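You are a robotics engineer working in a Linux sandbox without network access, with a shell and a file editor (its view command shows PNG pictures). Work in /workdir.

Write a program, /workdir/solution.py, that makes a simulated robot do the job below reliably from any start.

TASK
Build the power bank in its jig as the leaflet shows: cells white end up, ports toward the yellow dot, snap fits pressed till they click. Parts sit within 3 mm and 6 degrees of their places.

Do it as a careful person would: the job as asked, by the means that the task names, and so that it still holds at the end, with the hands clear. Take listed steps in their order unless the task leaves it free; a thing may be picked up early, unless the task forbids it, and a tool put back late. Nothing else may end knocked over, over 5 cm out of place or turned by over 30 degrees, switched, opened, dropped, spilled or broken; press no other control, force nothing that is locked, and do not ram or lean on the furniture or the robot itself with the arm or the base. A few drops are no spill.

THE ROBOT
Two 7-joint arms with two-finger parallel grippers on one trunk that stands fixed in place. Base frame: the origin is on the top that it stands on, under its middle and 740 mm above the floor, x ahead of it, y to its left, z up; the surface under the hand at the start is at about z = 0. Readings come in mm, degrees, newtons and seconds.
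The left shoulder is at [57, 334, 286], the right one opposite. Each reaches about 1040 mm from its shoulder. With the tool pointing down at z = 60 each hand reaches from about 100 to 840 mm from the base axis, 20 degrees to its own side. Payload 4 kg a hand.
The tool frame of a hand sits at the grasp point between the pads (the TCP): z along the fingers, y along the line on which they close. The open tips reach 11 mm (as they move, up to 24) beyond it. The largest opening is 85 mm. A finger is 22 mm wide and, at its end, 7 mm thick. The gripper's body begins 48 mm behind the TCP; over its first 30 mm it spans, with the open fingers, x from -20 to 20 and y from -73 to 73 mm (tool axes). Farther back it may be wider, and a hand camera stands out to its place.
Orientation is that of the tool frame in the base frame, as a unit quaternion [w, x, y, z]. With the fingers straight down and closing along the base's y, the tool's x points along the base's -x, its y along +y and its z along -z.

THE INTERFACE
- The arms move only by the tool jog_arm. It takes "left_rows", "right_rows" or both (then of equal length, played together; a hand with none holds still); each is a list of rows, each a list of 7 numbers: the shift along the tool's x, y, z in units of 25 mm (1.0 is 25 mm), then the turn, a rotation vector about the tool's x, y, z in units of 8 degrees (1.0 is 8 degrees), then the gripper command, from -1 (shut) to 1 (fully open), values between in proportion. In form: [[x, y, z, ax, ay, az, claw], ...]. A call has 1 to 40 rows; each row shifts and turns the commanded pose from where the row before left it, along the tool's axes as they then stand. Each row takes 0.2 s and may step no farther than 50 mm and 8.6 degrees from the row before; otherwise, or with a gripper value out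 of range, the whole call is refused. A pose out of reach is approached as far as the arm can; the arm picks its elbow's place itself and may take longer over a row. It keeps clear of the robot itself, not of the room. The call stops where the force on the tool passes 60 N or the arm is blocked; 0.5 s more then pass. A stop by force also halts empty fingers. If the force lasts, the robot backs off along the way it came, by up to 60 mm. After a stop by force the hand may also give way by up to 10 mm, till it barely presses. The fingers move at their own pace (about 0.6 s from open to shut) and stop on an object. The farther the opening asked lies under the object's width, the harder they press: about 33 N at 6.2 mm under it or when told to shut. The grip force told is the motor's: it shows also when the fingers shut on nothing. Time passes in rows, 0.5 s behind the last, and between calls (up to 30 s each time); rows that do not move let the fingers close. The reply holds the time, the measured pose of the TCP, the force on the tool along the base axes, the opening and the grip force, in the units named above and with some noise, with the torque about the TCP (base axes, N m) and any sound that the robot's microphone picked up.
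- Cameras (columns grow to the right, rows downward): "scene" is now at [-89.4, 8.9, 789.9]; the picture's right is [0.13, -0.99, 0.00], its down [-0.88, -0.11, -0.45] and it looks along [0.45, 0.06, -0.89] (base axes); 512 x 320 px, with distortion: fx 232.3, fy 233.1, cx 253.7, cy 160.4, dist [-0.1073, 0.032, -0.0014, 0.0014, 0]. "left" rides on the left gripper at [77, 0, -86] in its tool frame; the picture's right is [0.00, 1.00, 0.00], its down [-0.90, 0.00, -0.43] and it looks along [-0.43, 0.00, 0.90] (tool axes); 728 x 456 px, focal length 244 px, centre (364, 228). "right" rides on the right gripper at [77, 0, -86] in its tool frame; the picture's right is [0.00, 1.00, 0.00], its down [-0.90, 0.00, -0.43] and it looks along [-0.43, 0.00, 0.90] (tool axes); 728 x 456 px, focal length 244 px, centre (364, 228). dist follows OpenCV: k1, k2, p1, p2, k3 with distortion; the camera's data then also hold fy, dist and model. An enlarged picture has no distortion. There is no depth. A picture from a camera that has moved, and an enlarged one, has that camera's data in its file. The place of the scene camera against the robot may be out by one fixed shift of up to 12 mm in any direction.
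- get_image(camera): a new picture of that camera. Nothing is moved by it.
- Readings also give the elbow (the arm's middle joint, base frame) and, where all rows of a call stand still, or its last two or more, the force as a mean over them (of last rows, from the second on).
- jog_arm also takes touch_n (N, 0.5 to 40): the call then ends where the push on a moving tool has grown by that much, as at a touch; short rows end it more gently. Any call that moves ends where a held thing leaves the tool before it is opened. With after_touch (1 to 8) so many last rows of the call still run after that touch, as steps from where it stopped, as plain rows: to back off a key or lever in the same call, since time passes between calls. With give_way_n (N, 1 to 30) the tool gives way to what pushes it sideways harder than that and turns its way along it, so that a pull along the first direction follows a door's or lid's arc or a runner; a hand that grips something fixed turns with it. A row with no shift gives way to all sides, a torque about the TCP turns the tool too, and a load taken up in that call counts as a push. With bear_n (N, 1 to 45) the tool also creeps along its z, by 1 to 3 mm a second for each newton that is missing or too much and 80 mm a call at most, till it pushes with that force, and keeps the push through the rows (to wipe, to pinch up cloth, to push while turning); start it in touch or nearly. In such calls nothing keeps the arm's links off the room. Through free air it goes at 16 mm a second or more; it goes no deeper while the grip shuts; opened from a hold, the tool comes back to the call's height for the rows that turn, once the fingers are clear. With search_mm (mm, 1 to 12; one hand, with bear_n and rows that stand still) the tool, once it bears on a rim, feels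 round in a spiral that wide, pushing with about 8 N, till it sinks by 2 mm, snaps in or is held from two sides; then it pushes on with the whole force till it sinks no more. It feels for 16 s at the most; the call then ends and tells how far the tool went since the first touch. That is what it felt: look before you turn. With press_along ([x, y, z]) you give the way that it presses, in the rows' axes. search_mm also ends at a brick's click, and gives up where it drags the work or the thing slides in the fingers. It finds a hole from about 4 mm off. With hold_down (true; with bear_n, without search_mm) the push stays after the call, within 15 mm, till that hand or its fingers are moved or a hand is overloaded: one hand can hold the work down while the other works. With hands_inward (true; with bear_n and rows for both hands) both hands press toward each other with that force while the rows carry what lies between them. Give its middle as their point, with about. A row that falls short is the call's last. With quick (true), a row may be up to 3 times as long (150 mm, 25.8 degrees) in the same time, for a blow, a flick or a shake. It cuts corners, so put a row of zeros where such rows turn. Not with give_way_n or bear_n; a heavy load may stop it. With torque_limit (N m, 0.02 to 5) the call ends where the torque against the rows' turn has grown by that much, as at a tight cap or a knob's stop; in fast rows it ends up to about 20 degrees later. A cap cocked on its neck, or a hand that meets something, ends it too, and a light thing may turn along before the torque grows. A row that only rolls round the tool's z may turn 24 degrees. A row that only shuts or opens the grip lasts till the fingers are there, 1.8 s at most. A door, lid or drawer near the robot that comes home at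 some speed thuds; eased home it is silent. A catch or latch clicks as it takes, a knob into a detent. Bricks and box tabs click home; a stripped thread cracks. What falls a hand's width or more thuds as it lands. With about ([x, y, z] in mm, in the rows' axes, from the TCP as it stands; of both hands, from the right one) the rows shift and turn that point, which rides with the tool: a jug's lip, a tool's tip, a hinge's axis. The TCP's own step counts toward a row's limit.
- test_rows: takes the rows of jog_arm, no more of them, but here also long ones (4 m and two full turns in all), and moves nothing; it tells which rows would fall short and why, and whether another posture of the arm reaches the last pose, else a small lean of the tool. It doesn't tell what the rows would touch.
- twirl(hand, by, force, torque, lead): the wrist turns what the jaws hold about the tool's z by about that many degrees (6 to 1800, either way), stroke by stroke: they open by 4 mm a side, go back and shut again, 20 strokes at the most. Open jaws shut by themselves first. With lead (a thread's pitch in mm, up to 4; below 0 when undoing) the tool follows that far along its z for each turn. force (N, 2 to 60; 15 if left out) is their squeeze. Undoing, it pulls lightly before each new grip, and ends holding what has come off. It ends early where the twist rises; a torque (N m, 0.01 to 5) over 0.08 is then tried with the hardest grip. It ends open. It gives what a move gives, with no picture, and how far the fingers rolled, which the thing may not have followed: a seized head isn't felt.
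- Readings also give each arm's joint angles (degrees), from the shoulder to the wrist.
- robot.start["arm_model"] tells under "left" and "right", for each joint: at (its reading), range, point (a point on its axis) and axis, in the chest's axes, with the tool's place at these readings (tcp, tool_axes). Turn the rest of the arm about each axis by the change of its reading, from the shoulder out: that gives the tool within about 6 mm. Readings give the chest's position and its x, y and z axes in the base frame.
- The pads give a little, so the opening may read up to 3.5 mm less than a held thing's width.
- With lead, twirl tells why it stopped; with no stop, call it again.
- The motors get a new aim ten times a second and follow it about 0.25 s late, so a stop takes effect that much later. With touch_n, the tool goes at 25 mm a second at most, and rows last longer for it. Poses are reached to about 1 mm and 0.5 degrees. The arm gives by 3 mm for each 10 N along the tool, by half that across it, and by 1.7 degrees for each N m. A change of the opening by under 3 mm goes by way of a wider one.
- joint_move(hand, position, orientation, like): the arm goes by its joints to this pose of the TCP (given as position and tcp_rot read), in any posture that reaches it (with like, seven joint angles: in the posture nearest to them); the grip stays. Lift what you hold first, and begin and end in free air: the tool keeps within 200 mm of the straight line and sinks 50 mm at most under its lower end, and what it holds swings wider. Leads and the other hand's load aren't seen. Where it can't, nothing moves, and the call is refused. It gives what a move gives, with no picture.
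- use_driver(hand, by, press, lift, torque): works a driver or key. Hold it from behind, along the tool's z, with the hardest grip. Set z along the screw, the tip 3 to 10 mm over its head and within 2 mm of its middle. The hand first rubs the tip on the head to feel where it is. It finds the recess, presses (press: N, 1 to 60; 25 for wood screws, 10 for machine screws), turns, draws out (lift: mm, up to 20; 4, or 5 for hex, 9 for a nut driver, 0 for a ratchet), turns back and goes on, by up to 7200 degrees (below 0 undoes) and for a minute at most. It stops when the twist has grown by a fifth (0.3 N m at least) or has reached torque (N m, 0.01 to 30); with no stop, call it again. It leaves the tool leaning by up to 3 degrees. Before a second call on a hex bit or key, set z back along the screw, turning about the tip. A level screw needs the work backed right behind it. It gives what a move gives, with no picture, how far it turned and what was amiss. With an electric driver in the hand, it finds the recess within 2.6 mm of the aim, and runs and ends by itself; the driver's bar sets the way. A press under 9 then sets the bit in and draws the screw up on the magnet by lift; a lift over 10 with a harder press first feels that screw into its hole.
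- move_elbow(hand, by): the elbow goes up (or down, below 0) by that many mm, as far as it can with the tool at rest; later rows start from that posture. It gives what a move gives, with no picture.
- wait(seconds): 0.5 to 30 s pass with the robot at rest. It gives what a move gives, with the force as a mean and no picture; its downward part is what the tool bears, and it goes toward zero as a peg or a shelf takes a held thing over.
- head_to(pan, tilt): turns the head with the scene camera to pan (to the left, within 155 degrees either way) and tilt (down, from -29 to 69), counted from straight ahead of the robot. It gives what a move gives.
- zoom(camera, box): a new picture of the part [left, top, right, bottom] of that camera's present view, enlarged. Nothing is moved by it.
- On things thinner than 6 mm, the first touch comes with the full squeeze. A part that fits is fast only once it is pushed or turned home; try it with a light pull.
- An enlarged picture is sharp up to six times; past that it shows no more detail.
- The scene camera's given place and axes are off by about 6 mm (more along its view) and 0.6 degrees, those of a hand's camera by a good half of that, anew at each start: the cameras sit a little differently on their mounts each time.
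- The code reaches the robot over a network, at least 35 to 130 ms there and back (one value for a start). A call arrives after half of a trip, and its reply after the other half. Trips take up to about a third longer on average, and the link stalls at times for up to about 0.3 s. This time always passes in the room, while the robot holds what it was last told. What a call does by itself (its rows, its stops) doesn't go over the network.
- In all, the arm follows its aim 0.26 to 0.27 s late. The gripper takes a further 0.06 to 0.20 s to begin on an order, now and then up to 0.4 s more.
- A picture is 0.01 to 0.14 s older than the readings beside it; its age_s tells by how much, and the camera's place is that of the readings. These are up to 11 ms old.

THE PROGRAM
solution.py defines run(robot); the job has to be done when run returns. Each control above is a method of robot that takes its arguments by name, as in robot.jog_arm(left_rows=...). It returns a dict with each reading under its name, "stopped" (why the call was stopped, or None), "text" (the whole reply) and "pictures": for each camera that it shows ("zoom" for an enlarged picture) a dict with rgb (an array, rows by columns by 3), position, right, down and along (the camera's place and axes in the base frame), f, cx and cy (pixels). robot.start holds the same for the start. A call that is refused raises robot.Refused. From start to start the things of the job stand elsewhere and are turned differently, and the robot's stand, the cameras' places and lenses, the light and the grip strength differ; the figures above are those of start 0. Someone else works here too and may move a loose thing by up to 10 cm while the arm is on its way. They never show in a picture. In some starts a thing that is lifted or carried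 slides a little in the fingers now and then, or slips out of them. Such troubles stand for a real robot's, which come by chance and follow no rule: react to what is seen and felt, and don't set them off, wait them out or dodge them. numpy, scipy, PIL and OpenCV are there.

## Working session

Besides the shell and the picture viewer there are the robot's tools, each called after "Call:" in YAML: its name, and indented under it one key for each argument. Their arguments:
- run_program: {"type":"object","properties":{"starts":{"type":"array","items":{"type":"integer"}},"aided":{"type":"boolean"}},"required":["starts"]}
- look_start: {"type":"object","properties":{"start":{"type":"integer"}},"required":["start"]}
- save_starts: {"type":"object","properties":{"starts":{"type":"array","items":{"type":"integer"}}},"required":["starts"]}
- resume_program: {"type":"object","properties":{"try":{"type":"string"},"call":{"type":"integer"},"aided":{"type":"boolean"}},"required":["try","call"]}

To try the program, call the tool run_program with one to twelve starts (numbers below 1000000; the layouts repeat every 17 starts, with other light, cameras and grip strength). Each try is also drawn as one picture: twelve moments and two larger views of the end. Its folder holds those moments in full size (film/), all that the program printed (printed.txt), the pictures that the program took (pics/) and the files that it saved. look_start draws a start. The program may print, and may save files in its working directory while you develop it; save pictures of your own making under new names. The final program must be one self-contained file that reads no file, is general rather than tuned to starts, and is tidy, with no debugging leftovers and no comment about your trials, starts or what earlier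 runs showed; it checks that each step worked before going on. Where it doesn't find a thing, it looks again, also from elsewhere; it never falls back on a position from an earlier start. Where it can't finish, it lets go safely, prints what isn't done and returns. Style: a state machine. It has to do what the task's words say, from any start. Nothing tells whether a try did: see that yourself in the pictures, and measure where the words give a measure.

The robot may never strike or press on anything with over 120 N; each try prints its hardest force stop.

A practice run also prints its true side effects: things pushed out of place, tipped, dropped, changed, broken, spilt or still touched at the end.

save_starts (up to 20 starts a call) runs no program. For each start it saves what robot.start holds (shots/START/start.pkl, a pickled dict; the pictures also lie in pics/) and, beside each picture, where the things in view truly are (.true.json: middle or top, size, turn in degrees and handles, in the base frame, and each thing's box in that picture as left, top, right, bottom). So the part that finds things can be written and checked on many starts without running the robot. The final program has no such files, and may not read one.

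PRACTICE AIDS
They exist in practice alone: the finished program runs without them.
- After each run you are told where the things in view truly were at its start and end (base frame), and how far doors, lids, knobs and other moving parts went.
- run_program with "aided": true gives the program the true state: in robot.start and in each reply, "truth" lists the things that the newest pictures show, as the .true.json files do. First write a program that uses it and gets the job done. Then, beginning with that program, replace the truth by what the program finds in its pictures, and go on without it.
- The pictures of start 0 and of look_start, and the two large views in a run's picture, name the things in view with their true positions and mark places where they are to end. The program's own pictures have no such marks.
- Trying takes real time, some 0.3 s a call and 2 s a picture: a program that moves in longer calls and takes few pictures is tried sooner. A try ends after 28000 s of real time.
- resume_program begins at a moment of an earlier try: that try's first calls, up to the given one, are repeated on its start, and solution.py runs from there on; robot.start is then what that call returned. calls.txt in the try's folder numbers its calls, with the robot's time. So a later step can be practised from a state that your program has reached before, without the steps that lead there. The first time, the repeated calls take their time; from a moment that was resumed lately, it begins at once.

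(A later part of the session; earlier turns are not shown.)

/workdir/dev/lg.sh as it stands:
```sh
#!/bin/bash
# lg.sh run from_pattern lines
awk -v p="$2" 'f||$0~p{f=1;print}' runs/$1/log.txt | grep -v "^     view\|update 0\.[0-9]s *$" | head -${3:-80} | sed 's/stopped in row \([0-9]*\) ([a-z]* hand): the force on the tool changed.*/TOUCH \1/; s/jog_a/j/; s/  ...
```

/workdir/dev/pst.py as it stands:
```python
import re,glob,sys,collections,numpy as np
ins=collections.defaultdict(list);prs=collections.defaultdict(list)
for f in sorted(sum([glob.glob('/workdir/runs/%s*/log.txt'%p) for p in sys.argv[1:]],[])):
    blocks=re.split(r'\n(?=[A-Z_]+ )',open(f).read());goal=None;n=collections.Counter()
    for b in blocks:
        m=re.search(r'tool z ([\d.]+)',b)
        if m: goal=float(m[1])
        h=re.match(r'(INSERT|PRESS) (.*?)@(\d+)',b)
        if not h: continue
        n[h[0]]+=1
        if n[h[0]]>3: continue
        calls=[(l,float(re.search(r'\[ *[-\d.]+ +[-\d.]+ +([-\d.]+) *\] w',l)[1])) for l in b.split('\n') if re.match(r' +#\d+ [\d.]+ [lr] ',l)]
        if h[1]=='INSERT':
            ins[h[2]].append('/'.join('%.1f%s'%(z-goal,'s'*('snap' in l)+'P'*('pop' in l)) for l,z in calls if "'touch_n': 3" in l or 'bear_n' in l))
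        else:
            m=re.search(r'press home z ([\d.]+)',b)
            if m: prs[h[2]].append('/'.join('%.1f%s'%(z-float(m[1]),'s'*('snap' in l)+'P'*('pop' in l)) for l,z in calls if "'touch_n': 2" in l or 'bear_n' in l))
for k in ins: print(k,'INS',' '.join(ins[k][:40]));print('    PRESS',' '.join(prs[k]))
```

```bash
cd /workdir; cat src/h_plan.py; python3 dev/pst.py 028
```

```text
# ------------------------------------------------------------------ planning grasps and ways

TRAVEL_HEIGHT = 104.0      # an empty hand travels above the tallest loose part
LONGEST_SLIDE = 22.0       # room is left for a load to slide so far in the fingers
STANDOFF = 120.0           # how far a hand stays back before and after a hand-over
TURNING_LEAN = 50.0        # the lean at which a fallen part is taken, to be stood up by a quarter turn


@dataclass(eq=False)
class Grasp:
    thing: Thing
    tool: np.ndarray           # where the tool is when the fingers shut
    width: float
    stance: np.ndarray         # how the thing is to lie if it is put down again
    cost: float
    plain: bool = False        # whether it holds the thing as it must be held to be built in
    rough: bool = False        # whether the thing may turn or shift as the fingers shut
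    arm: Arm = None
    opening: float = 0.0
    detours: int = 0           # how often the thing must be put down before it can be built in

    @property
    def held(self):
        return inv(self.tool) @ self.thing.pose

    @property
    def hover(self):
        """The pose from which the thing is examined and the fingers go in."""
        tips = apply(self.tool, [0, 0, finger_reach(self.width)])
        return self.tool @ shift(z=-40 - max(self.thing.top - tips[2], 5))


def leaning_tool(base, lean, width):
    """The tool leaning over base's x axis, the lowest corner of its tips (upright: their middle) at the origin."""
    return base @ turn("y", 180 + lean) @ shift(11 * np.sign(lean), 0, -finger_reach(width))


def quarter_turns(T):
    """By how many quarter turns a pose is off upright."""
    return round(np.degrees(np.arccos(np.clip(T[2, 2], -1, 1))) / 90)


def lie_of(thing):
    """A frame in a thing's middle with x along the thing and y level."""
    along = thing.kind.lengthwise(thing.pose)
    return flat(*thing.middle, heading(along)) @ turn("y", -np.degrees(np.arcsin(along[2])))


def grasp_frames(thing, jig):
    """Yields frames for the finger tips, with y the line of closing, and whether that line is askew to the thing."""
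    kind = thing.kind
    base = thing.pose @ shift(kind.grip[0], 0, kind.grip[1])
    if not thing.upright:
        heights = apply(inv(lie_of(thing)), thing.corners)[:, 2]
        base = lie_of(thing) @ shift(z=max(heights.min() + (1.2 if thing.level > 1 else 0.7), heights.max() - 34))
    boxy = bool(kind.symmetry or quarter_turns(thing.pose) == 1)
    yaws = [0, 180] if kind.long else list(np.arange(0, 360, 30 if boxy else 22.5))
    if not kind.long and thing.distance_to(jig) < 50:      # beside the stack there may be room only along it
        yaws += [heading((inv(base) @ jig.pose)[:3, 0]) + yaw for yaw in (90, 270)]
    for yaw in yaws:
        yield base @ turn("z", yaw), boxy and 0.5 < yaw % 90 < 89.5


def turning_grasp(thing, frame, width):
    """The grasp by which a thing can be put down with the frame's x axis pointing up."""
    corners = apply(inv(frame), thing.corners)
    touched = corners[abs(corners[:, 1]) > width / 2 - 0.3]
    sin, cos = np.sin(np.radians(TURNING_LEAN)), np.cos(np.radians(TURNING_LEAN))
    shallow, deep = ((touched[:, 0] + (touched[:, 2] * cos - depth) / sin).max() for depth in (4.5, 24))
    clear_of_mat = corners[:, 0].min() + 22 * cos + 0.7
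    tool = leaning_tool(frame @ shift(max(min(shallow, clear_of_mat), deep)), TURNING_LEAN, width)
    return Grasp(thing, tool, width, pose(axes=(turn("y", -90) @ inv(frame) @ thing.pose)[:3, :3]), 0.0)


def possible_grasps(thing, jig):
    """All ways to hold a thing, whichever arm does it and whatever stands around it."""
    kind = thing.kind
    stance = pose(axes=(inv(lie_of(thing)) @ thing.pose)[:3, :3]) if quarter_turns(thing.pose) else UPRIGHT
    rolled = kind.long and stance is not UPRIGHT      # it is held by one end, to leave the other to the other hand
    offsets = ((-30, 30, -48, 48) if rolled else (0, -11, 11) if kind is BOARD
               else (0, -30, 30, -48, 48) if kind.long else (0, -7, 7))
    for frame, askew in grasp_frames(thing, jig):
        width = kind.grip[2] if kind.long and thing.upright else np.ptp(apply(inv(frame), thing.corners)[:, 1])
        if width > 40 or askew and not kind.small:
            continue
        plain = thing.upright and not askew and abs(width - kind.grip[2]) < 1
        low = frame @ shift(z=1.5 - kind.grip[1]) if thing.upright and kind.small else frame
        flank = thing.top - frame[2, 3] - 4.5 * (kind in (BOTTOM_CAP, RED_HOLDER))      # their pegs give no hold
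        for offset, higher in product(offsets, (0, min(flank - 4.5, 14)) if flank > 6.5 else (0,)):
            effort = 30 * abs(offset) / max(offsets) + 110 * higher / flank + 60 * askew
            yield Grasp(thing, leaning_tool(frame @ shift(offset, 0, higher), 0, width), width, stance, effort,
                        plain, askew or rolled)
            for lean in (15, -15, 30, -30, 45):
                corner = offset + 4 * np.sign(lean)
                depth = thing.top - low[2, 3] - higher - corner * np.tan(np.radians(lean))
                if corner * lean > 0 and (kind.long or depth > 3.4) or kind.long and not rolled:
                    yield Grasp(thing, leaning_tool(low @ shift(corner, 0, higher), lean, width), width, stance,
                                effort + 20 + abs(lean), plain, askew or rolled)
        if not thing.upright and not kind.long and not askew:
            grasp = turning_grasp(thing, frame, width)
            if quarter_turns(grasp.stance) < quarter_turns(thing.pose):
                yield grasp


def room_for(tool, boxes, obstacles):
    """How far boxes that ride with the tool stay from the obstacles."""
    return distance_to_boxes(apply(inv(tool), obstacles), boxes)


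def off_the_mat(tool, opening):
    """Whether the hand behind the fingers stays well over the mat."""
    return apply(tool, box_corners(hand_boxes(opening)[10:]))[:, 2].min() > 10


def nearby(points, place, reach):
    return points[np.linalg.norm(points[:, :2] - place[:2], axis=1) < reach]


class Planner:
    def __init__(self, bench, arms):
        self.bench, self.arms = bench, arms

    def other(self, arm):
        return self.arms[arm is self.arms[0]]

    def station(self, arm):
        """Where an arm waits while the other works: as far out to its side as the walls let it."""
        for angle in np.radians(np.arange(50, -30, -5)):
            place = arm.shoulder[:2] + 400 * np.array([np.cos(angle), arm.sign * np.sin(angle)])
            if self.bench.has_floor(place) and not len(nearby(self.bench.walls, place, 130)):
                break
        return tool_down(*place, 340, 90 * arm.sign)

    def hidden_share(self, thing, tool):
        """The share of a thing that the camera does not see from a pose of the tool."""
        return thing.hidden_share(apply(tool, CAMERA_MOUNT[:3, 3]), self.bench.others(thing))

    def seat_for(self, arm, kind, held, width):
        """The pose in its place that this arm best gives a held part, or None."""
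        built = np.concatenate([thing.surface for thing in [self.bench.jig] + self.bench.built])
        found = []
        for seat in self.bench.seats(kind, held):
            tool = seat @ inv(held)
            if (arm.reaches(tool, shift(z=kind.entry + 20) @ tool)
                    and room_for(shift(z=2.5) @ tool, hand_boxes(width), built) > 1.5):
                found.append((arm.strain(tool), seat))
        return min(found, key=itemgetter(0), default=(0, None))[1]

    # Grasps

    def grasps(self, things, favour=lambda grasp: 0.0, others=None):
        """Yields the grasps of these things that are in reach and clear of the others, the best first."""
        queue, order = [], count()
        for thing in things:
            for grasp, arm in product(possible_grasps(thing, self.bench.jig), self.arms):
                if arm.reaches(grasp.tool, shift(z=TRAVEL_HEIGHT) @ grasp.tool):
                    grasp = replace(grasp, arm=arm, detours=0 if grasp.plain else 1 + quarter_turns(grasp.stance))
                    grasp.cost += arm.strain(grasp.tool) + 60 * (1 - thing.score) + 200 * grasp.detours - favour(grasp)
                    heappush(queue, (grasp.cost, next(order), grasp))
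        obstacles = {thing: nearby(self.bench.obstacles(thing, others), thing.middle, 420) for thing in things}
        while queue:
            _, _, grasp = heappop(queue)
            if grasp.opening:
                yield grasp
            elif self._check(grasp, obstacles[grasp.thing]):
                heappush(queue, (grasp.cost, next(order), grasp))

    def _check(self, grasp, obstacles):
        """Whether a grasp is clear.  Sets its opening, and adds to its cost if it is tight, blind or a detour.

        A thing that seems to leave no room for the fingers is still worth a closer look.
        """
        thing, arm, rooms = grasp.thing, grasp.arm, []
        for opening in (grasp.width + 12, grasp.width + 6):
            boxes = np.r_[hand_boxes(opening), [(-11, 11, -opening / 2, opening / 2, -48, finger_reach(opening))]]
            room = room_for(grasp.tool, boxes, obstacles)
            rooms.append((min(room, 7) - 2.5 * (opening < grasp.width + 10), room, opening))
        merit, room, grasp.opening = max(rooms)
        hand = hand_boxes(grasp.opening)
        if (room < 1 and thing.examined or room_for(grasp.hover, hand, obstacles) < 6
                or room_for(blend(grasp.tool, grasp.hover, 0.4), hand[10:], obstacles) < 2
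                or not off_the_mat(grasp.tool, grasp.opening) or room_for(grasp.tool, hand, thing.surface) < 2):
            return False
        grasp.cost += 12 * (7 - merit) + 1000 * (room < 1) + 150 * self.hidden_share(thing, grasp.hover)
        if grasp.plain:
            seat = self.seat_for(arm, thing.kind, grasp.held, grasp.width)
            grasp.detours = int(seat is None)
            grasp.cost += 200 if seat is None else 0.5 * arm.strain(seat @ inv(grasp.held))
        return True

    def lookout(self, grasp):
        """A clear pose beside a grasp's hover from which to see its thing first, or None."""
        hand, obstacles = hand_boxes(grasp.opening), self.bench.obstacles()
        tools = [grasp.hover @ shift(x, y, z) for z in (-50, -10) for x, y in ((0, 45), (0, -45), (35, 0), (-35, 0))]
        tools.append(grasp.hover @ shift(z=-50))
        tools.sort(key=lambda tool: round(3 * self.hidden_share(grasp.thing, tool)))
        return next((tool for tool in tools if grasp.arm.reaches(tool, grasp.hover, grasp.tool)
                     and all(room_for(blend(tool, grasp.hover, t), hand, obstacles) > 6 for t in (0, 0.5))), None)

    def hemmed_in(self):
        """The parts near the jig that could not be taken straight to their places once the stack is tall."""
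        bench = self.bench
        for thing in bench.likely_parts():
            if thing.kind in LATE_PARTS and thing.distance_to(bench.finished) < 80:
                now, later = (next(self.grasps([thing], others=bench.others() + extra), None)
                              for extra in ([], [bench.finished]))
                if now and now.cost < 1000 and (later is None or later.cost > max(now.cost + 5, 200)):
                    yield thing

    def crowding(self, thing):
        """The loose parts that stand in the way of what would else be the best grasp of a thing."""
        fixed = [other for other in self.bench.others() if other in self.bench.built or other.kind not in LEAFLET_STEPS]
        grasp = next(self.grasps([thing], others=fixed), None)
        return self.bench.loose_parts(grasp.tool, hand_boxes(grasp.opening), thing) if grasp else []

    # Putting down and handing over

    def resting_places(self, grasp, held):
        """Yields poses on the free mat for a held thing, first the handiest from which it takes fewer detours."""
        arm, kind = grasp.arm, grasp.thing.kind
        obstacles, rest = self.bench.obstacles(), resting(kind, grasp.stance)
        radius = np.linalg.norm(apply(rest, kind.corners)[:, :2], axis=1).max()
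        spots = np.array([spot for spot in np.mgrid[190:640:25, -700:700:25].reshape(2, -1).T if self.bench.holds(spot)])
        free = np.minimum(cKDTree(obstacles[obstacles[:, 2] < 130, :2]).query(spots)[0],
                          cKDTree(self.bench.finished.surface[:, :2]).query(spots)[0] - 65) - radius
        options = []
        for spot, room in zip(spots[free > 18], free[free > 18]):
            away = np.linalg.norm(spot - grasp.thing.middle[:2])
            for yaw in range(0, 360, 30) if away > 40 else ():
                T = flat(*spot, 0, yaw) @ rest
                tool = T @ inv(held)
                if arm.reaches(tool, shift(z=TRAVEL_HEIGHT + 20) @ tool):
                    options.append((arm.strain(tool) + arm.strain(tool_down(*spot, 0, 90 * arm.sign))
                                    + 0.1 * away - 0.6 * min(room, 50), T, tool))
        clear = (T for _, T, tool in sorted(options, key=itemgetter(0))
                 if room_for(tool, hand_boxes(grasp.width + 12), obstacles) > 12)
        second_best = []
        for T in islice(clear, 60):
            grasps = self.grasps([Thing(kind, T, examined=True)], lambda new: -100 * new.detours * (new.arm is not arm))
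            cost = next((new.cost for new in islice(grasps, 3) if self.lookout(new) is not None), np.inf)
            if cost < 200 * max(grasp.detours, 1) - 90:
                yield T
            else:
                second_best.append((cost, T))
        yield from (T for _, T in sorted(second_best, key=itemgetter(0)))

    def meetings(self, giver, taker, kind, held):
        """Poses in the air at which the other hand can take a rolled-over part the right way up, with its grasps."""
        free_end = -30 * np.sign(inv(held)[0, 3])
        options = []
        for yaw, x, spin in product((0, 180), (330, 400, 470), range(0, 360, 30)):
            taken = inv(leaning_tool(flat(free_end, 0, -1.5, yaw), 0, kind.size[1]))
            across = (held[2, :3] - taken[2, :3]) * (0, 1, 1)
            facing = pose(axes=Rotation.align_vectors([0, -giver.sign, 0], across)[0].as_matrix())
            T = shift(x, 0.6 * self.bench.plate[1, 3], 290) @ turn("y", spin) @ facing @ shift(*-kind.middle)
            tools = (giver, T @ inv(held)), (taker, T @ inv(taken))
            if all(arm.reaches(tool @ shift(z=-STANDOFF), tool) and tool[2, 2] < 0.1 and abs(tool[2, 1]) < 0.8
                   for arm, tool in tools):
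                options.append((sum(arm.strain(tool) for arm, tool in tools), T, taken))
        return [option[1:] for option in sorted(options, key=itemgetter(0))]

    # Ways

    def route(self, arm, goal, load=None, then=(), other_at=None):
        """The lowest way to goal that keeps the hand and its load clear, or None.

        A load is carried low, so that it has not far to fall.
        """
        boxes = hand_boxes(max(arm.opening, arm.width))
        other = self.other(arm)
        other_hand = box_points(hand_boxes(other.width)[10:] + (-20, 20) * 3)
        obstacles = np.r_[self.bench.obstacles(), apply(other.aim if other_at is None else other_at, other_hand)]
        if not arm.reaches(goal, *then) or room_for(goal, boxes, obstacles) < 3:
            return None
        points = box_points(boxes if load is None else np.r_[boxes, bounding_box(load)])
        skylines = [self.bench.skyline(obstacles, margin) for margin in (16, 4)]
        for level in (-np.inf, 130, 200, 270):
            start, end = (shift(z=max(level - T[2, 3], 0)) @ T for T in (arm.aim, goal))
            ends = [arm.joints if level < arm.aim[2, 3] else arm.posture(start), arm.posture(end)]
            ways = []
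            for pull in (0, 70, 150, -70) if ends[0] is not None and ends[1] is not None else ():
                poses = [start, *arm.course(*ends, pull)[1:-1], end]
                heights, tight = self._profile(poses, points, skylines, load is not None and level < 0)
                if heights.max() < max(start[2, 3], end[2, 3], 300) + 50:
                    ways.append((heights.max() + 0.4 * abs(pull) + 20 * tight,
                                 [shift(z=z - T[2, 3]) @ T for T, z in zip(poses, heights)]))
            for _, poses in sorted(ways, key=itemgetter(0)):
                first = arm.joints if poses[0][2, 3] < arm.aim[2, 3] + 20 else arm.posture(poses[0])
                if arm.reaches(*poses[1:], goal) and arm.legs(poses, first):
                    return Way(poses, goal, then)
        return None

    def _profile(self, poses, points, skylines, low):
        """How high the tool must be at each pose for points on it to pass, and at how many they pass close by a wall."""
        world = np.array([apply(T, points) for T in poses])
        floor = [[self.bench.headroom(T[:3, 3]) if low else TRAVEL_HEIGHT] for T in poses]
        wide, narrow = ((np.maximum(skyline(world), floor) - world[..., 2]).max(1) for skyline in skylines)
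        tight = wide > narrow + 130
        lifts = np.where(tight, narrow, wide)
        lifts[0] *= lifts[0] < 250      # close by a wall, the hand may still leave
        places = np.array([T[:3, 3] for T in poses])
        ramps = [end[2] - 1.5 * np.linalg.norm(places[:, :2] - end[:2], axis=1) for end in places[[0, -1]]]
        heights = np.maximum(places[:, 2] + lifts, np.maximum(*ramps) if low else places[:, 2])
        return ndimage.maximum_filter1d(heights, 5 if low else 3, mode="nearest"), tight.sum()
bottom cap INS 3.5/0.4 3.5/0.3 4.0/0.4 0.9 0.1 1.6/1.2 0.6 4.5/0.5
    PRESS 1.4/-0.4s 1.4/-0.4s 1.4/-0.3s 1.5/-0.3s 1.5/-0.4s 1.5/-0.4s
black cell holder INS -0.1s 1.4s 2.1/0.8s 0.0s 1.3 -0.0s -0.4s 1.1
    PRESS 1.0/-0.2s 1.2/-0.2s
cell INS 0.0 -0.0 0.1 17.2/-0.0 6.4/0.1 0.1 17.5/0.4 1.6 1.1 18.7/1.2 1.8/1.7 1.0 1.1 18.5/1.1 1.2 18.9/1.1 18.5/1.0 19.0/1.2 0.1 0.5 0.1 0.2 1.0 0.0 -0.3 0.0 -0.0 -0.2 0.2 17.2/17.2 17.4/9.3 0.1 0.0 0.1 0.2 0.5 17.2/0.0 -0.1 0.9 0.3
    PRESS 
red cell holder INS 0.1 0.8 0.7 -0.1 -1.1 -0.5 -0.2 0.4
    PRESS 0.0/-0.1 1.2/1.1 1.2/1.1 0.0/-0.1 -0.1/-0.2 0.0/-0.1 0.0/-0.1 0.0/-0.1
charge board INS 0.0s 1.0s 1.3s 0.4s -0.2s 0.1s 6.0/5.8 5.8/1.0s 0.6s
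    PRESS 
torch reflector INS 0.2s 1.1s 1.6s 0.3s 0.7s -0.3s -0.2s 0.4s
    PRESS 
sleeve INS -1.1s 0.8s 1.8/0.7s 1.1 -0.8s -0.2s 0.0s -0.7s
    PRESS 0.9/-0.9s
top cap INS 1.2 2.5/2.3 2.8/2.4 2.8/2.6 2.0/1.9 2.0/1.8 2.1/1.9 1.5 0.8 1.1 1.3 1.3
    PRESS 1.5/0.2s 2.6 1.3/0.1s 1.7/0.2s 1.6/0.3s 1.4/0.1s 1.6/0.3s
torch lens INS 0.3s -0.1s 0.0 0.2s 0.6 0.1s
    PRESS 0.0s/-0.3 0.2s/-0.3
button INS -0.3s 0.4s 0.5s 0.0 0.2 -0.2s
    PRESS 0.1s/-0.1 0.0s/-0.2
dust stopper INS -0.0s 0.0s 0.2s 0.1s 0.7s 0.6s 1.2s 0.0s 6.4/0.8s 2.2/2.1 0.4s 5.7/0.1s
    PRESS 0.2s/0.2
```

```bash
cd /workdir; dev/lg.sh 028_start101 "^INSERT bottom" 22 200; echo; dev/lg.sh 028_start102 "^INSERT bottom" 22 200; echo; dev/lg.sh 028_start100 "^INSERT bottom" 24 200; echo; dev/lg.sh 028_start101 "^INSERT top" 40 200
```

```text
INSERT bottom cap@17 t=187
 #91 190.4 l j n=1 [380.9 23.8 70.3] w 27.8 F [ 0.4 0.1 -0.2] 
 #92 191.3 l joint n=0 [379.6 23.7 70. ] w 27.8 F [ 0.1 -0.1 0.5] ('Q', [55, 51, 0, 81, 17, 74, 26])
 #93 192.9 l j n=5 {'t': 4} [379.9 23.6 48.6] w 27.8 F [ 0. -0.6 -0.2] 
 #94 194.8 l j n=11 {'t': 3} [380.4 24. 44.2] w 27.8 F [-1. 1.3 1.3] TOUCH 6
 #95 196.9 l j n=8 {'bear_n': 7} [380.2 24.9 41. ] w 27.8 F [-0.2 -3.2 6.5] 
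 #96 197.8 l joint n=0 [380.1 24.9 41.1] w 27.8 F [ 0.4 -0.5 0.2] ('Q', [55, 54, 0, 81, 18, 71, 25])
 #97 199.0 l j n=2 [380.1 24.9 41. ] w 37.7 F [-0.2 0.2 0.5] HEARD snap 
 #98 199.8 l j n=1 [380.8 25.4 58.4] w 37.7 F [-0.3 0.3 1.3] 
ADVANCE bottom cap@17 t=200
CHOOSE black cell holder@16 t=200
 #99 203.0 l j n=2 [380.4 24.3 130.3] w 37.7 F [ 0.2 -0.8 0.2] 
 #100 204.7 l joint n=0 [452.1 116.2 132.8] w 37.7 F [ 0.7 0.5 -0.1] ('Q', [37, 43, -2, 81, 15, 77, 44])
 #101 209.0 l joint n=0 [419.1 514.9 340. ] w 37.7 F [ 0.2 0.2 -0.2] ('Q', [-25, 14, 2, 85, 0, 83, 117])
 #102 210.1 l joint n=0 [406.5 530.2 339.4] w 37.7 F [-0.1 -0.2 1.2] ('Q', [-28, 12, 3, 86, -1, 81, 121])
 #103 211.3 r j n=1 [ 435.8 -467.1 339.7] w 34.8 F [-0.3 0.6 -0.2] 
 #104 212.5 r joint n=0 [ 456.2 -425.8 333.8] w 34.8 F [-0.3 0.5 -0.4] ('Q', [-15, 14, -2, 86, 1, 81, 102])
 #105 218.6 r joint n=0 [178.1 123.3 145.6] w 34.8 F [ 0.6 0.1 -0.8] ('Q', [74, 31, -2, 96, 1, 53, -4])
 #107 219.5 r j n=1 [178.5 122.7 138.6] w 34.8 F [ 0.2 -0.7 0.5] 
 grasp right black cell holder [135.8 137. 12.5] yaw 72.0 s 0.96 tool [135.77 136.96 27.11] yaw -108 lean -0 open 35 w 22.9 detours 0 cost 164
EXAMINE black cell holder@16 t=220
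 #110 222.2 r j n=3 [136.3 137.3 89. ] w 34.8 F [ 0.5 -0.2 -0.1] 

INSERT bottom cap@17 t=168
 #77 171.8 l j n=1 [380. 21.4 70.1] w 27.7 F [ 0.4 0.4 -0.7] 
 #78 173.4 l j n=5 {'t': 4} [379.5 22.5 48.2] w 27.7 F [ 0. -0.1 -0.1] 
 #79 175.0 l j n=11 {'t': 3} [379.8 22.6 44.4] w 27.7 F [0.2 0.6 0.8] TOUCH 5
 #80 177.2 l j n=8 {'bear_n': 7} [379.9 24.2 40.8] w 27.7 F [-0.2 -3.9 5.7] 
 #81 178.0 l joint n=0 [379.9 24.1 40.9] w 27.7 F [ 0.3 -0.1 0. ] ('Q', [55, 54, 0, 81, 18, 71, 25])
 #82 179.4 l j n=2 [379.9 24.2 40.9] w 37.7 F [ 0.4 -0.2 0. ] HEARD snap 
 #83 180.1 l j n=1 [379.7 24.5 58.3] w 37.7 F [ 0.3 0.8 -0.5] 
ADVANCE bottom cap@17 t=180
CHOOSE black cell holder@16 t=180
 #84 183.6 l j n=2 [379.6 23.4 130.5] w 34.9 F [ 0.4 0.2 -0.2] 
 #85 187.2 l joint n=0 [210.3 39.5 139.2] w 34.9 F [0.4 0.3 0. ] ('Q', [62, 17, 0, 122, 0, 40, -28])
 grasp left black cell holder [235.6 77. 12.5] yaw 145.5 s 0.96 tool [235.57 76.95 27.11] yaw -214 lean -0 open 35 w 22.9 detours 0 cost 3
EXAMINE black cell holder@16 t=187
 #89 189.9 l j n=3 [236.5 76.6 88.7] w 34.9 F [-0.4 0.5 -0.8] 
 measure case 11 black cell holder [235.6 77. 12.5] yaw 145.5 s 0.96 -> black cell holder [236.3 76.9 12.5] yaw 145.7 s 0.92 5.0s 
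CHOOSE black cell holder@16 t=191
 grasp left black cell holder [236.3 76.9 12.5] yaw 145.7 s 0.92 tool [236.27 76.91 27.11] yaw -214 lean -0 open 35 w 22.9 detours 0 cost -35
TAKE black cell holder@16 t=191
 #92 196.3 l j n=1 [237.5 76.3 89.1] w 34.9 F [0.5 0.3 0. ] 
 #93 197.4 l j n=2 [236.3 76.9 56.5] w 34.9 F [-0.3 -0.7 -0.3] 
 #94 200.0 l j n=10 {'t': 5} [236.1 77.5 26.7] w 34.9 F [-0.5 0.5 0. ] 

INSERT bottom cap@17 t=191
 #89 194.6 l j n=1 [380. -8.6 68.5] w 27.7 F [ 0.4 -1. -0.3] 
 #90 196.3 l j n=5 {'t': 4} [380. -10. 47.8] w 27.7 F [ 0.3 -0.3 0.2] 
 #91 197.2 l joint n=0 [380.7 -7.9 48.2] w 27.7 F [ 0.2 0.2 -0.4] ('Q', [56, 56, 0, 75, 16, 76, 25])
 #92 198.9 l j n=11 {'t': 3} [379.8 -7.4 43.7] w 27.7 F [ 0.6 -0.3 0.5] TOUCH 6
 #93 201.2 l j n=8 {'bear_n': 7} [380.1 -6.8 40.6] w 27.7 F [-0.4 -4. 5.8] 
 #94 202.1 l joint n=0 [380.1 -6.9 40.7] w 27.7 F [-0.7 0.3 0.7] ('Q', [56, 56, 0, 75, 17, 74, 25])
 #95 203.6 l j n=2 [380.1 -6.9 40.6] w 36.6 F [ 0.2 0.1 -1. ] 
 #96 204.4 l j n=1 [380.9 -6. 57.7] w 36.6 F [ 0.2 -0.5 0.2] 
PRESS bottom cap@17 t=204
 #97 205.9 l j n=2 [380.9 -6.1 57.6] w 0.0 F [ 0.3 0.4 -0.4] 
 #98 207.3 l j n=4 [378.5 30.1 50. ] w 0.0 F [-0.3 -0.1 0.5] 
 #99 208.2 l joint n=0 [380. 30.3 51.5] w 0.0 F [-1. 0.3 -0.2] ('Q', [36, 38, -10, 107, 11, 36, 37])
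 #100 210.9 l j n=16 {'t': 2} [379.9 31.1 47.2] w 0.0 F [-0.1 -0.7 0.5] TOUCH 10
 #101 212.8 l j n=6 {'bear_n': 24} [379.7 30.9 45.4] w 0.0 F [-1.9 1.4 24.3] HEARD snap 
 #102 213.7 l joint n=0 [379.9 31. 51.4] w 0.0 F [-0.5 0.5 0.5] ('Q', [36, 38, -10, 108, 11, 35, 37])
 press home z 45.80 ['snap']
ADVANCE bottom cap@17 t=214
CHOOSE black cell holder@16 t=214
 #103 217.1 l j n=2 [380.7 30.5 127. ] w 34.9 F [-0.4 0.4 0.3] 
 #104 219.6 l joint n=0 [258.2 53.9 139.1] w 34.9 F [-0.4 0.5 0.8] ('Q', [52, 18, -3, 120, 2, 41, 4])
 grasp left black cell holder [297.9 75.7 12.5] yaw 120.0 s 0.93 tool [297.86 75.71 27.11] yaw -240 lean -0 open 35 w 22.9 detours 0 cost -3
EXAMINE black cell holder@16 t=220
 + torch reflector [184.1 25. 5.5] lvl 0.0 s 0.71 

INSERT top cap@5 t=875
 #494 878.0 r j n=1 [379.9 30.5 153. ] w 27.5 F [-0.8 0.3 0.3] 
 #495 879.2 r j n=3 {'t': 4} [380.4 29.7 140.7] w 27.5 F [0.1 0.6 0.8] 
 #496 880.0 r joint n=0 [380.5 29.9 141.8] w 27.5 F [-0.8 0.2 0.3] ('Q', [48, 33, -1, 94, 1, 53, 41])
 #497 881.9 r j n=8 {'t': 3} [380. 30.4 138. ] w 27.5 F [-0.6 -0.4 1.2] TOUCH 6
 #498 883.9 r j n=7 {'bear_n': 7} [380.3 30.2 137.8] w 27.5 F [-1.5 1.2 5.6] 
 #499 884.7 r joint n=0 [380.3 30.4 138. ] w 27.5 F [-0.3 0.9 0.6] ('Q', [47, 33, -1, 94, 1, 53, 41])
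 PRINT INSERT: the top cap stops 2.5 mm short of its seat
 #500 885.9 r j n=3 {'t': 8} [380. 30.4 151. ] w 27.5 F [-0.3 -0.8 0.1] 
CARRY top cap@5 t=886
 #501 886.8 r j n=1 [380.6 30.7 160.3] w 27.5 F [ 0.4 0.3 -0.3] 
 #502 887.7 r joint n=0 [380.4 30.4 159.9] w 27.5 F [ 0. -0.7 -0.2] ('Q', [47, 32, -1, 92, 1, 56, 41])
 #504 888.5 r j n=1 [380.4 29.7 152.5] w 27.5 F [-0.2 0.1 0. ] 
 held case 59 top cap moved [ 0.03 -0.03 -0.04] [ 0. -0.04 0.03] support 0.97 n 249 2.5s
 goal [379.83 30.15 108.1 ] tool z 135.47
INSERT top cap@5 t=890
 #507 892.7 r j n=3 {'t': 4} [379.6 30.5 141.8] w 27.5 F [-0.5 -0.3 -0.3] 
 #508 893.6 r joint n=0 [380.4 30.4 141.7] w 27.5 F [ 0.3 0.3 -0.3] ('Q', [47, 33, -2, 94, 1, 53, 41])
 #509 895.2 r j n=8 {'t': 3} [379.9 30.4 138.3] w 27.5 F [ 0.7 -0.6 0.6] TOUCH 5
 #510 897.4 r j n=8 {'bear_n': 7} [380.8 30.6 137.9] w 27.5 F [-0.9 0.7 7.1] 
 #511 898.3 r joint n=0 [380.7 30.5 138. ] w 27.5 F [-0.5 -0.3 0.3] ('Q', [47, 34, -2, 94, 1, 53, 41])
 PRINT INSERT: the top cap stops 2.5 mm short of its seat
 #512 899.5 r j n=3 {'t': 8} [380.5 30.4 151. ] w 27.5 F [-0.1 -0.1 -0.7] 
CARRY top cap@5 t=900
 #513 900.4 r j n=1 [380.7 30.5 159.5] w 27.5 F [0. 0.3 0.7] 
 #514 901.3 r joint n=0 [380.7 30.5 159.2] w 27.5 F [ 0.3 -0.5 -1. ] ('Q', [47, 32, -2, 92, 1, 56, 41])
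 #516 902.1 r j n=1 [380.4 29.8 153.3] w 27.5 F [ 0.1 -0.2 -0.6] 
 held case 60 top cap moved [-0.04 0.02 0.06] [0. 0.04 0.02] support 0.97 n 249 3.0s
 goal [379.83 30.15 108.1 ] tool z 135.53
INSERT top cap@5 t=903
 #519 905.6 r j n=1 [380.2 31.1 153.5] w 27.5 F [-0.6 -0.2 -0.4] 
 #520 906.8 r j n=3 {'t': 4} [379.9 30.8 141.4] w 27.5 F [ 0.8 -0.1 -0.3] 
 #521 908.5 r j n=8 {'t': 3} [380.2 30.9 138.3] w 27.5 F [0.3 0.1 0.1] TOUCH 5
 #522 910.5 r j n=7 {'bear_n': 7} [380.3 31. 138.1] w 27.5 F [-1. 0. 7.4] 
 #523 911.3 r joint n=0 [380.3 31. 138.2] w 27.5 F [-0.1 0.3 0.3] ('Q', [47, 34, -2, 94, 1, 53, 41])
 PRINT INSERT: the top cap stops 2.7 mm short of its seat
 #524 912.5 r j n=3 {'t': 8} [380.3 30.7 151.7] w 27.5 F [ 0. 0.8 -0.2] 
CARRY top cap@5 t=912
DETOUR top cap@5 t=912
 #525 917.5 r j n=1 [380.1 31. 160. ] w 27.5 F [0.5 0.7 0.4] 
```

```bash
cd /workdir; ls runs/028_start101 runs/028_start101/film | head -40; dev/lg.sh 028_start101 "^TAKE bottom" 22 200; dev/lg.sh 028_start102 "^TAKE bottom" 22 200; dev/lg.sh 028_start107 "^TAKE bottom" 42 200
```

```text
runs/028_start101:
calls.txt
data.pkl
film
film.png
log.txt
pics
printed.txt
solution.py

runs/028_start101/film:
00_0s.png
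01_41s.png
02_114s.png
03_165s.png
04_234s.png
05_326s.png
06_408s.png
07_561s.png
08_790s.png
09_975s.png
10_1139s.png
11_1272s.png
TAKE bottom cap@17 t=118
 #53 122.1 r j n=1 [321.5 25.6 130.2] w 30.4 F [-0.1 -0.2 1.1] 
 #54 123.1 r j n=2 [320.7 26.3 96.6] w 30.4 F [-1.1 0. 0.2] 
 #55 123.9 r joint n=0 [320.7 26.3 97. ] w 30.4 F [ 0. 0.5 -0.1] ('Q', [52, 33, -3, 105, 2, 42, 12])
 #56 127.5 r j n=15 {'t': 5} [321.3 26.6 54. ] w 30.4 F [-0.3 -0.4 0.3] 
 #57 128.9 r j n=2 [321.3 26.5 54. ] w 18.0 F [-0.1 -0.3 0.8] 
 #58 130.1 r j n=3 {'t': 8} [321. 27.1 68.2] w 18.0 F [ 0.4 -0.7 -0.6] 
CARRY bottom cap@17 t=130
DETOUR bottom cap@17 t=130
 #59 134.5 r j n=2 [321.7 27.1 153.4] w 18.0 F [-0.1 0. -0.2] 
 #60 136.2 r joint n=0 [214.5 50.4 154. ] w 18.0 F [ 0. -0.2 0. ] ('Q', [68, 24, 0, 107, 0, 49, 30])
 #62 137.4 r j n=3 [215. 50.2 82.2] w 18.0 F [-0.2 -0.7 -0.8] 
 #63 142.4 r j n=23 {'t': 2} [214.7 50.6 54. ] w 18.0 F [ 1. -0.9 -0.4] TOUCH 22
 #64 143.6 r j n=2 [214.7 50.5 54. ] w 27.8 F [0.5 0.8 0.5] 
 #65 145.4 r j n=6 [215.6 50.6 110.4] w 27.8 F [ 0.1 -0.3 0. ] 
CHOOSE bottom cap@17 t=145
 #66 148.5 r j n=1 [215. 50.6 137.5] w 27.8 F [ 1. 0.8 -0.1] 
 #67 153.2 r joint n=0 [ 446. -445.4 339.8] w 27.8 F [ 0.7 -0.8 0.5] ('Q', [-15, 13, 2, 86, 0, 82, 108])
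 #68 154.2 r joint n=0 [ 435.7 -467.3 339.7] w 27.8 F [ 0. -0.5 -0.5] ('Q', [-20, 12, 0, 86, 0, 82, 110])
 #69 155.9 l j n=1 [406.4 530.1 340. ] w 40.5 F [-0.7 0.8 0.2] 
 #70 157.3 l joint n=0 [408.3 516.1 339.7] w 40.5 F [ 0.7 0.7 -0.4] ('Q', [-28, 13, 0, 86, 0, 83, 114])
 #71 158.4 l joint n=0 [410.3 499.9 324.4] w 40.5 F [-0.3 -1. 0.5] ('Q', [-26, 14, 0, 88, 0, 82, 108])
TAKE bottom cap@17 t=151
 #65 155.3 l j n=1 [243.1 255.3 69. ] w 40.3 F [-0.1 -0.2 -0.6] 
 #66 156.3 l j n=2 [226.4 257. 39.4] w 40.3 F [-0.5 0.5 1.1] 
 #67 157.9 l j n=5 {'t': 5} [219.8 257.7 27.7] w 40.3 F [-0.2 0. -0.3] 
 #68 159.2 l j n=2 [219.8 257.7 27.6] w 27.7 F [-0.2 0.5 -0.4] 
 #69 160.4 l j n=3 {'t': 8} [219.3 258. 41.2] w 27.7 F [ 0. 0.7 -0.6] 
CARRY bottom cap@17 t=160
 #70 161.9 l j n=4 [219. 258. 181.8] w 27.7 F [ 1.1 0.8 -0.7] 
 #71 163.7 l joint n=0 [318. 177.7 181.5] w 27.7 F [-0.1 0.1 -0.2] ('Q', [33, 29, -1, 101, 4, 79, 12])
 #72 165.6 l joint n=0 [379.5 22.8 180.7] w 27.7 F [ 0.2 -0.7 0.2] ('Q', [55, 43, 0, 75, 16, 88, 31])
 #74 167.2 l j n=5 [379.9 22.8 69.6] w 27.7 F [ 0.3 -1.6 -1. ] 
 held case 9 bottom cap moved [-0.51 -0.42 1.08] [ 0. 0.05 -0.17] support 0.98 n 255 2.7s
 goal [380.03 29.83 12. ] tool z 40.40
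INSERT bottom cap@17 t=168
 #77 171.8 l j n=1 [380. 21.4 70.1] w 27.7 F [ 0.4 0.4 -0.7] 
 #78 173.4 l j n=5 {'t': 4} [379.5 22.5 48.2] w 27.7 F [ 0. -0.1 -0.1] 
 #79 175.0 l j n=11 {'t': 3} [379.8 22.6 44.4] w 27.7 F [0.2 0.6 0.8] TOUCH 5
 #80 177.2 l j n=8 {'bear_n': 7} [379.9 24.2 40.8] w 27.7 F [-0.2 -3.9 5.7] 
 #81 178.0 l joint n=0 [379.9 24.1 40.9] w 27.7 F [ 0.3 -0.1 0. ] ('Q', [55, 54, 0, 81, 18, 71, 25])
 #82 179.4 l j n=2 [379.9 24.2 40.9] w 37.7 F [ 0.4 -0.2 0. ] HEARD snap 
 #83 180.1 l j n=1 [379.7 24.5 58.3] w 37.7 F [ 0.3 0.8 -0.5] 
ADVANCE bottom cap@17 t=180
TAKE bottom cap@17 t=128
 #52 131.9 l j n=1 [196.2 257.8 69.3] w 39.7 F [0.6 0.1 0. ] 
 #53 132.9 l j n=2 [180.9 253.5 40.8] w 39.7 F [-0.5 0.5 0.2] 
 #54 133.8 l joint n=0 [180.9 252.7 39.9] w 39.7 F [-0.9 -0.1 0.3] ('Q', [6, 37, -2, 140, -20, 33, -4])
 #55 135.4 l j n=5 {'t': 5} [174. 250.3 27.7] w 39.7 F [ 0.3 -0.6 -0.5] 
 #56 136.8 l j n=2 [174.2 250.4 27.8] w 27.8 F [-1.4 0. 1. ] 
 #57 138.0 l j n=3 {'t': 8} [173.9 250.5 41.2] w 27.8 F [-0.5 -0.2 -0.2] 
CARRY bottom cap@17 t=138
 #58 139.7 l j n=4 [175.8 249.9 180.3] w 27.8 F [-0.1 -0.7 -0.5] 
 #59 141.1 l joint n=0 [230.5 223.4 182.4] w 27.8 F [-0.1 0.4 0.3] ('Q', [17, 18, 0, 120, -10, 70, -4])
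 #60 142.7 l joint n=0 [298. 169.6 182.7] w 27.8 F [-0.4 0.2 -0.2] ('Q', [30, 27, -1, 103, -3, 77, 9])
 #61 144.9 l joint n=0 [380.6 -6.9 181.8] w 27.8 F [ 0.1 -0.6 0.5] ('Q', [56, 46, -2, 69, 17, 92, 29])
 #63 146.6 l j n=5 [380.5 -6.5 69.8] w 27.8 F [ 0. 0.2 -0.1] 
 held case 6 bottom cap moved [-1.33 -0.49 1.37] [-0. 0.15 0.07] support 0.97 n 255 4.0s
 goal [380.2 30.15 12. ] tool z 40.25
INSERT bottom cap@17 t=148
 #66 150.7 l j n=1 [379.8 -8. 70. ] w 27.8 F [ 0.2 -0.2 -0.2] 
 #67 152.3 l j n=5 {'t': 4} [379.8 -7.5 47.7] w 27.8 F [-0.1 0.4 -0.9] 
 #68 153.9 l j n=11 {'t': 3} [379.6 -7.6 44.7] w 27.8 F [-0.5 0.1 0. ] TOUCH 5
 #69 156.1 l j n=8 {'bear_n': 7} [379.7 -6. 40.7] w 27.8 F [ 0.7 -3.7 5. ] 
 #70 156.9 l joint n=0 [379.7 -6. 40.8] w 27.8 F [ 0. -0.1 1.7] ('Q', [56, 56, -2, 75, 18, 75, 24])
 #71 158.2 l j n=2 [379.6 -6. 40.8] w 36.9 F [ 0. 0.2 -0.3] 
 #72 158.9 l j n=1 [378.6 -7. 58.9] w 36.9 F [-0.4 0.6 0.4] 
PRESS bottom cap@17 t=159
 #73 160.3 l j n=2 [378.7 -7. 58.9] w 0.2 F [-0.3 0.1 0. ] 
 #74 161.7 l j n=4 [377.7 30.2 51.7] w 0.2 F [ 0.8 -0.3 -0.4] 
 #75 162.6 l joint n=0 [380.7 30.3 52. ] w 0.2 F [ 0.5 0.6 -0.7] ('Q', [35, 38, -12, 107, 12, 36, 36])
 #76 165.4 l j n=16 {'t': 2} [379.9 30.3 47.3] w 0.2 F [-0.1 0.2 0.5] TOUCH 11
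 #77 167.2 l j n=6 {'bear_n': 24} [380.1 29.9 45.4] w 0.2 F [-1. 0.7 24.1] HEARD snap 
 #78 168.1 l joint n=0 [380. 29.9 51.9] w 0.2 F [ 0.1 -0.1 -0.1] ('Q', [35, 38, -12, 107, 13, 35, 36])
 press home z 45.80 ['snap']
ADVANCE bottom cap@17 t=168
CHOOSE black cell holder@16 t=168
 #79 170.4 l j n=2 [381.1 30. 128.5] w 34.9 F [-0.1 -0.2 -0.5] 
 #80 174.9 l joint n=0 [350.8 126.8 138.8] w 34.9 F [0.2 0.3 0. ] ('Q', [36, 20, 2, 118, -1, 42, -34])
 grasp left black cell holder [350.8 171.9 12.5] lvl 0.0 s 0.92 tool [350.83 171.91 27.11] yaw -180 lean -0 open 35 w 22.9 detours 0 cost 4
EXAMINE black cell holder@16 t=175
 + cell [399.5 208.2 33. ] lvl 0.0 s 0.67 
 - cell [399.2 209.3 33. ] lvl 0.0 s 0.61
 #84 177.7 l j n=3 [351.1 173. 88.5] w 34.9 F [0.7 0.4 0.1] 
 measure case 8 black cell holder [350.8 171.9 12.5] lvl 0.0 s 0.92 -> black cell holder [350. 170.7 12.5] yaw -0.1 s 0.93 2.9s 
 measure case 9 cell [399.5 208.2 33. ] lvl 0.0 s 0.67 -> cell [400.1 207.5 33. ] lvl 0.0 s 0.77 0.5s 
```

```bash
cd /workdir; cat dev/bias.py; for f in runs/02[3-8]*/log.txt; do grep -B1 "held case.*bottom cap" $f | grep -v "view" | tr '\n' ' ' | sed 's/  */ /g' | cut -c1-260; echo " $f"; done
```

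```text
import re,glob,sys,collections,numpy as np
np.set_printoptions(precision=2,suppress=True)
byk=collections.defaultdict(list)
for f in sorted(sum([glob.glob('/workdir/runs/%s*/log.txt'%p) for p in sys.argv[1:]],[])):
    L=open(f).read().split('\n');rows=collections.defaultdict(list);side='?';state=''
    for i,l in enumerate(L):
        m=re.match(r'     #\d+ [\d.]+ ([lr]) ',l)
        if m: side=m[1]
        if re.match('[A-Z_]+ ',l): state=l.split()[0]
        m=re.match(r'   truly off \[(.*?)\] from grip \[(.*?)\] tilt (\d+)',l)
        if m and 'held case' in L[i+1] and state=='CARRY' and int(m[3])<4:
            k=re.search(r'held case \d+ (.*) moved',L[i+1])[1];v=np.array((m[1]+' '+m[2]).split(),float)
            if abs(v).max()<3: rows[side].append(v);byk[k].append(v)
    print(f.split('/')[3],*[f'{s} n={len(v)} {np.mean(v,0)}' for s,v in sorted(rows.items())])
for k,v in byk.items(): print('%-18s'%k,len(v),np.mean(v,0),np.std(v,0))
 runs/023_start51/log.txt
 runs/023_start52/log.txt
 truly off [-0.7 0.21 -0.5 ] from grip [-0.14 0.03 0.3 ] tilt 0 held case 6 bottom cap moved [ 0.57 -0.18 0.8 ] [-0. -0.08 0.08] support 0.92 n 243 4.2s 
 runs/023_start53/log.txt
 truly off [-0.62 0.32 0.15] from grip [-0.33 0.15 0.6 ] tilt 0 held case 8 bottom cap moved [ 0.29 -0.18 0.45] [-0. -0.06 0.19] support 0.87 n 250 3.0s 
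 runs/023_start54/log.txt
 runs/023_start55/log.txt
 runs/023_start56/log.txt
 truly off [-0.2 0.92 -0.19] from grip [-0.58 -0.22 0.78] tilt 0 held case 8 bottom cap moved [-0.36 -1.15 0.95] [-0. -0.19 0.09] support 0.90 n 257 3.3s 
 runs/023_start61/log.txt
 truly off [-0.04 0.03 -7.92] from grip [-0.17 -0.02 0.23] tilt 90 held case 86 bottom cap moved [-0.11 -0.17 7.72] [ 0. -0.82 0.22] support 0.76 n 104 1.2s -- truly off [-0.58 0.54 -8.04] from grip [-0.61 0.55 -7.6 ] tilt 91 held case 87 bottom cap moved [ 0.
 runs/023_start62/log.txt
 truly off [-0.03 0.55 -0.5 ] from grip [-0.23 0.3 0.54] tilt 0 held case 6 bottom cap moved [-0.19 -0.21 1.18] [ 0. -0.27 0.07] support 0.97 n 244 2.2s 
 runs/025_start68/log.txt
 truly off [-0.64 0.26 -0.88] from grip [-0.58 -0.12 -0. ] tilt 0 held case 13 bottom cap moved [ 0.06 -0.38 0.88] [-0. -0.16 0.03] support 0.91 n 252 3.6s 
 runs/025_start69/log.txt
 truly off [-0.25 0.35 -0.06] from grip [0.63 0.02 1.3 ] tilt 0 held case 6 bottom cap moved [ 0.89 -0.33 1.36] [-0. -0.58 -0.02] support 0.95 n 240 2.5s 
 runs/025_start70/log.txt
 truly off [-0.96 -0.46 -0.19] from grip [-0.97 -0.4 0.5 ] tilt 0 held case 6 bottom cap moved [-0. 0.06 0.69] [ 0. -0.04 0.08] support 0.88 n 252 1.9s 
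 runs/025_start71/log.txt
 truly off [ 0.24 -0.49 -0.92] from grip [ 0.51 -0.24 -0.2 ] tilt 0 held case 6 bottom cap moved [0.27 0.24 0.73] [ 0. -0.07 0.01] support 0.90 n 251 2.1s 
 runs/025_start75/log.txt
 truly off [ 0.45 0.24 -0.25] from grip [0.28 0.5 0.3 ] tilt 0 held case 8 bottom cap moved [-0.18 0.26 0.55] [-0. 0.29 -0.01] support 0.92 n 251 3.0s 
 runs/025_start77/log.txt
 truly off [ 0.39 -0.42 -0.85] from grip [0.07 0.05 0.29] tilt 0 held case 8 bottom cap moved [-0.3 0.47 1.1 ] [-0. -0.4 0.03] support 0.95 n 253 4.0s 
 runs/025_start78/log.txt
 truly off [ 0.01 -0.24 -0.67] from grip [-0.04 0.09 0.5 ] tilt 0 held case 10 bottom cap moved [-0.04 0.33 1.17] [ 0. -0.28 0.05] support 0.94 n 251 3.8s 
 runs/025_start80/log.txt
 truly off [-0.46 0.16 -0.44] from grip [-0.11 0.46 1.3 ] tilt 0 held case 6 bottom cap moved [0.35 0.31 1.74] [ 0. -0.15 0.09] support 0.91 n 251 5.9s 
 runs/026_start87/log.txt
 truly off [-0.67 0.09 -0.85] from grip [ 0.02 0.16 -0.4 ] tilt 0 held case 6 bottom cap moved [0.69 0.06 0.45] [ 0. -0.06 -0. ] support 0.87 n 250 4.3s 
 runs/026_start88/log.txt
 truly off [ 0.32 -1.05 -1.27] from grip [ 0.24 -0.4 0.4 ] tilt 0 held case 6 bottom cap moved [-0.08 0.65 1.67] [-0. -0.14 0.04] support 0.95 n 250 4.5s 
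 runs/026_start89/log.txt
 truly off [ 0.35 -0.46 -0.32] from grip [ 0.32 -0.53 -0.28] tilt 0 held case 6 bottom cap moved [-0.02 0.01 0.12] [ 0. -0.14 0.14] support 0.99 n 209 5.5s 
 runs/026_start90/log.txt
 truly off [-0.74 0.16 -0.3 ] from grip [-0.34 0.14 0.3 ] tilt 0 held case 9 bottom cap moved [ 0.41 -0.02 0.6 ] [ 0. -0.14 0.01] support 0.92 n 251 8.4s 
 runs/026_start91/log.txt
 truly off [-0.07 0.3 -0.45] from grip [-0.48 0.6 0.65] tilt 0 held case 8 bottom cap moved [-0.39 0.27 1.07] [ 0. -0.32 0.2 ] support 0.92 n 250 8.4s 
 runs/026_start95/log.txt
 held case 8 bottom cap moved [-0.79 0.25 1.31] [ 0. -0.32 0.25] support 0.95 n 256 6.4s 
 runs/028_start100/log.txt
 held case 8 bottom cap moved [-0. 0.23 0.89] [-0. -0.23 0.06] support 0.98 n 254 3.8s 
 runs/028_start101/log.txt
 held case 9 bottom cap moved [-0.51 -0.42 1.08] [ 0. 0.05 -0.17] support 0.98 n 255 2.7s 
 runs/028_start102/log.txt
 held case 10 bottom cap moved [-0.16 0.15 0.83] [ 0. 0.19 -0.05] support 0.93 n 252 3.2s 
 runs/028_start103/log.txt
 held case 6 bottom cap moved [-0.32 -0.23 1.59] [ 0. -0.08 0.15] support 0.96 n 255 3.9s 
 runs/028_start104/log.txt
 held case 6 bottom cap moved [ 0.19 -0.14 -0.15] [ 0. -0.33 0.08] support 0.95 n 191 1.5s 
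 runs/028_start105/log.txt
 held case 6 bottom cap moved [0.43 0.12 0.94] [-0. -0.08 -0.09] support 0.95 n 251 1.7s 
 runs/028_start106/log.txt
 held case 6 bottom cap moved [-1.33 -0.49 1.37] [-0. 0.15 0.07] support 0.97 n 255 4.0s 
 runs/028_start107/log.txt
```

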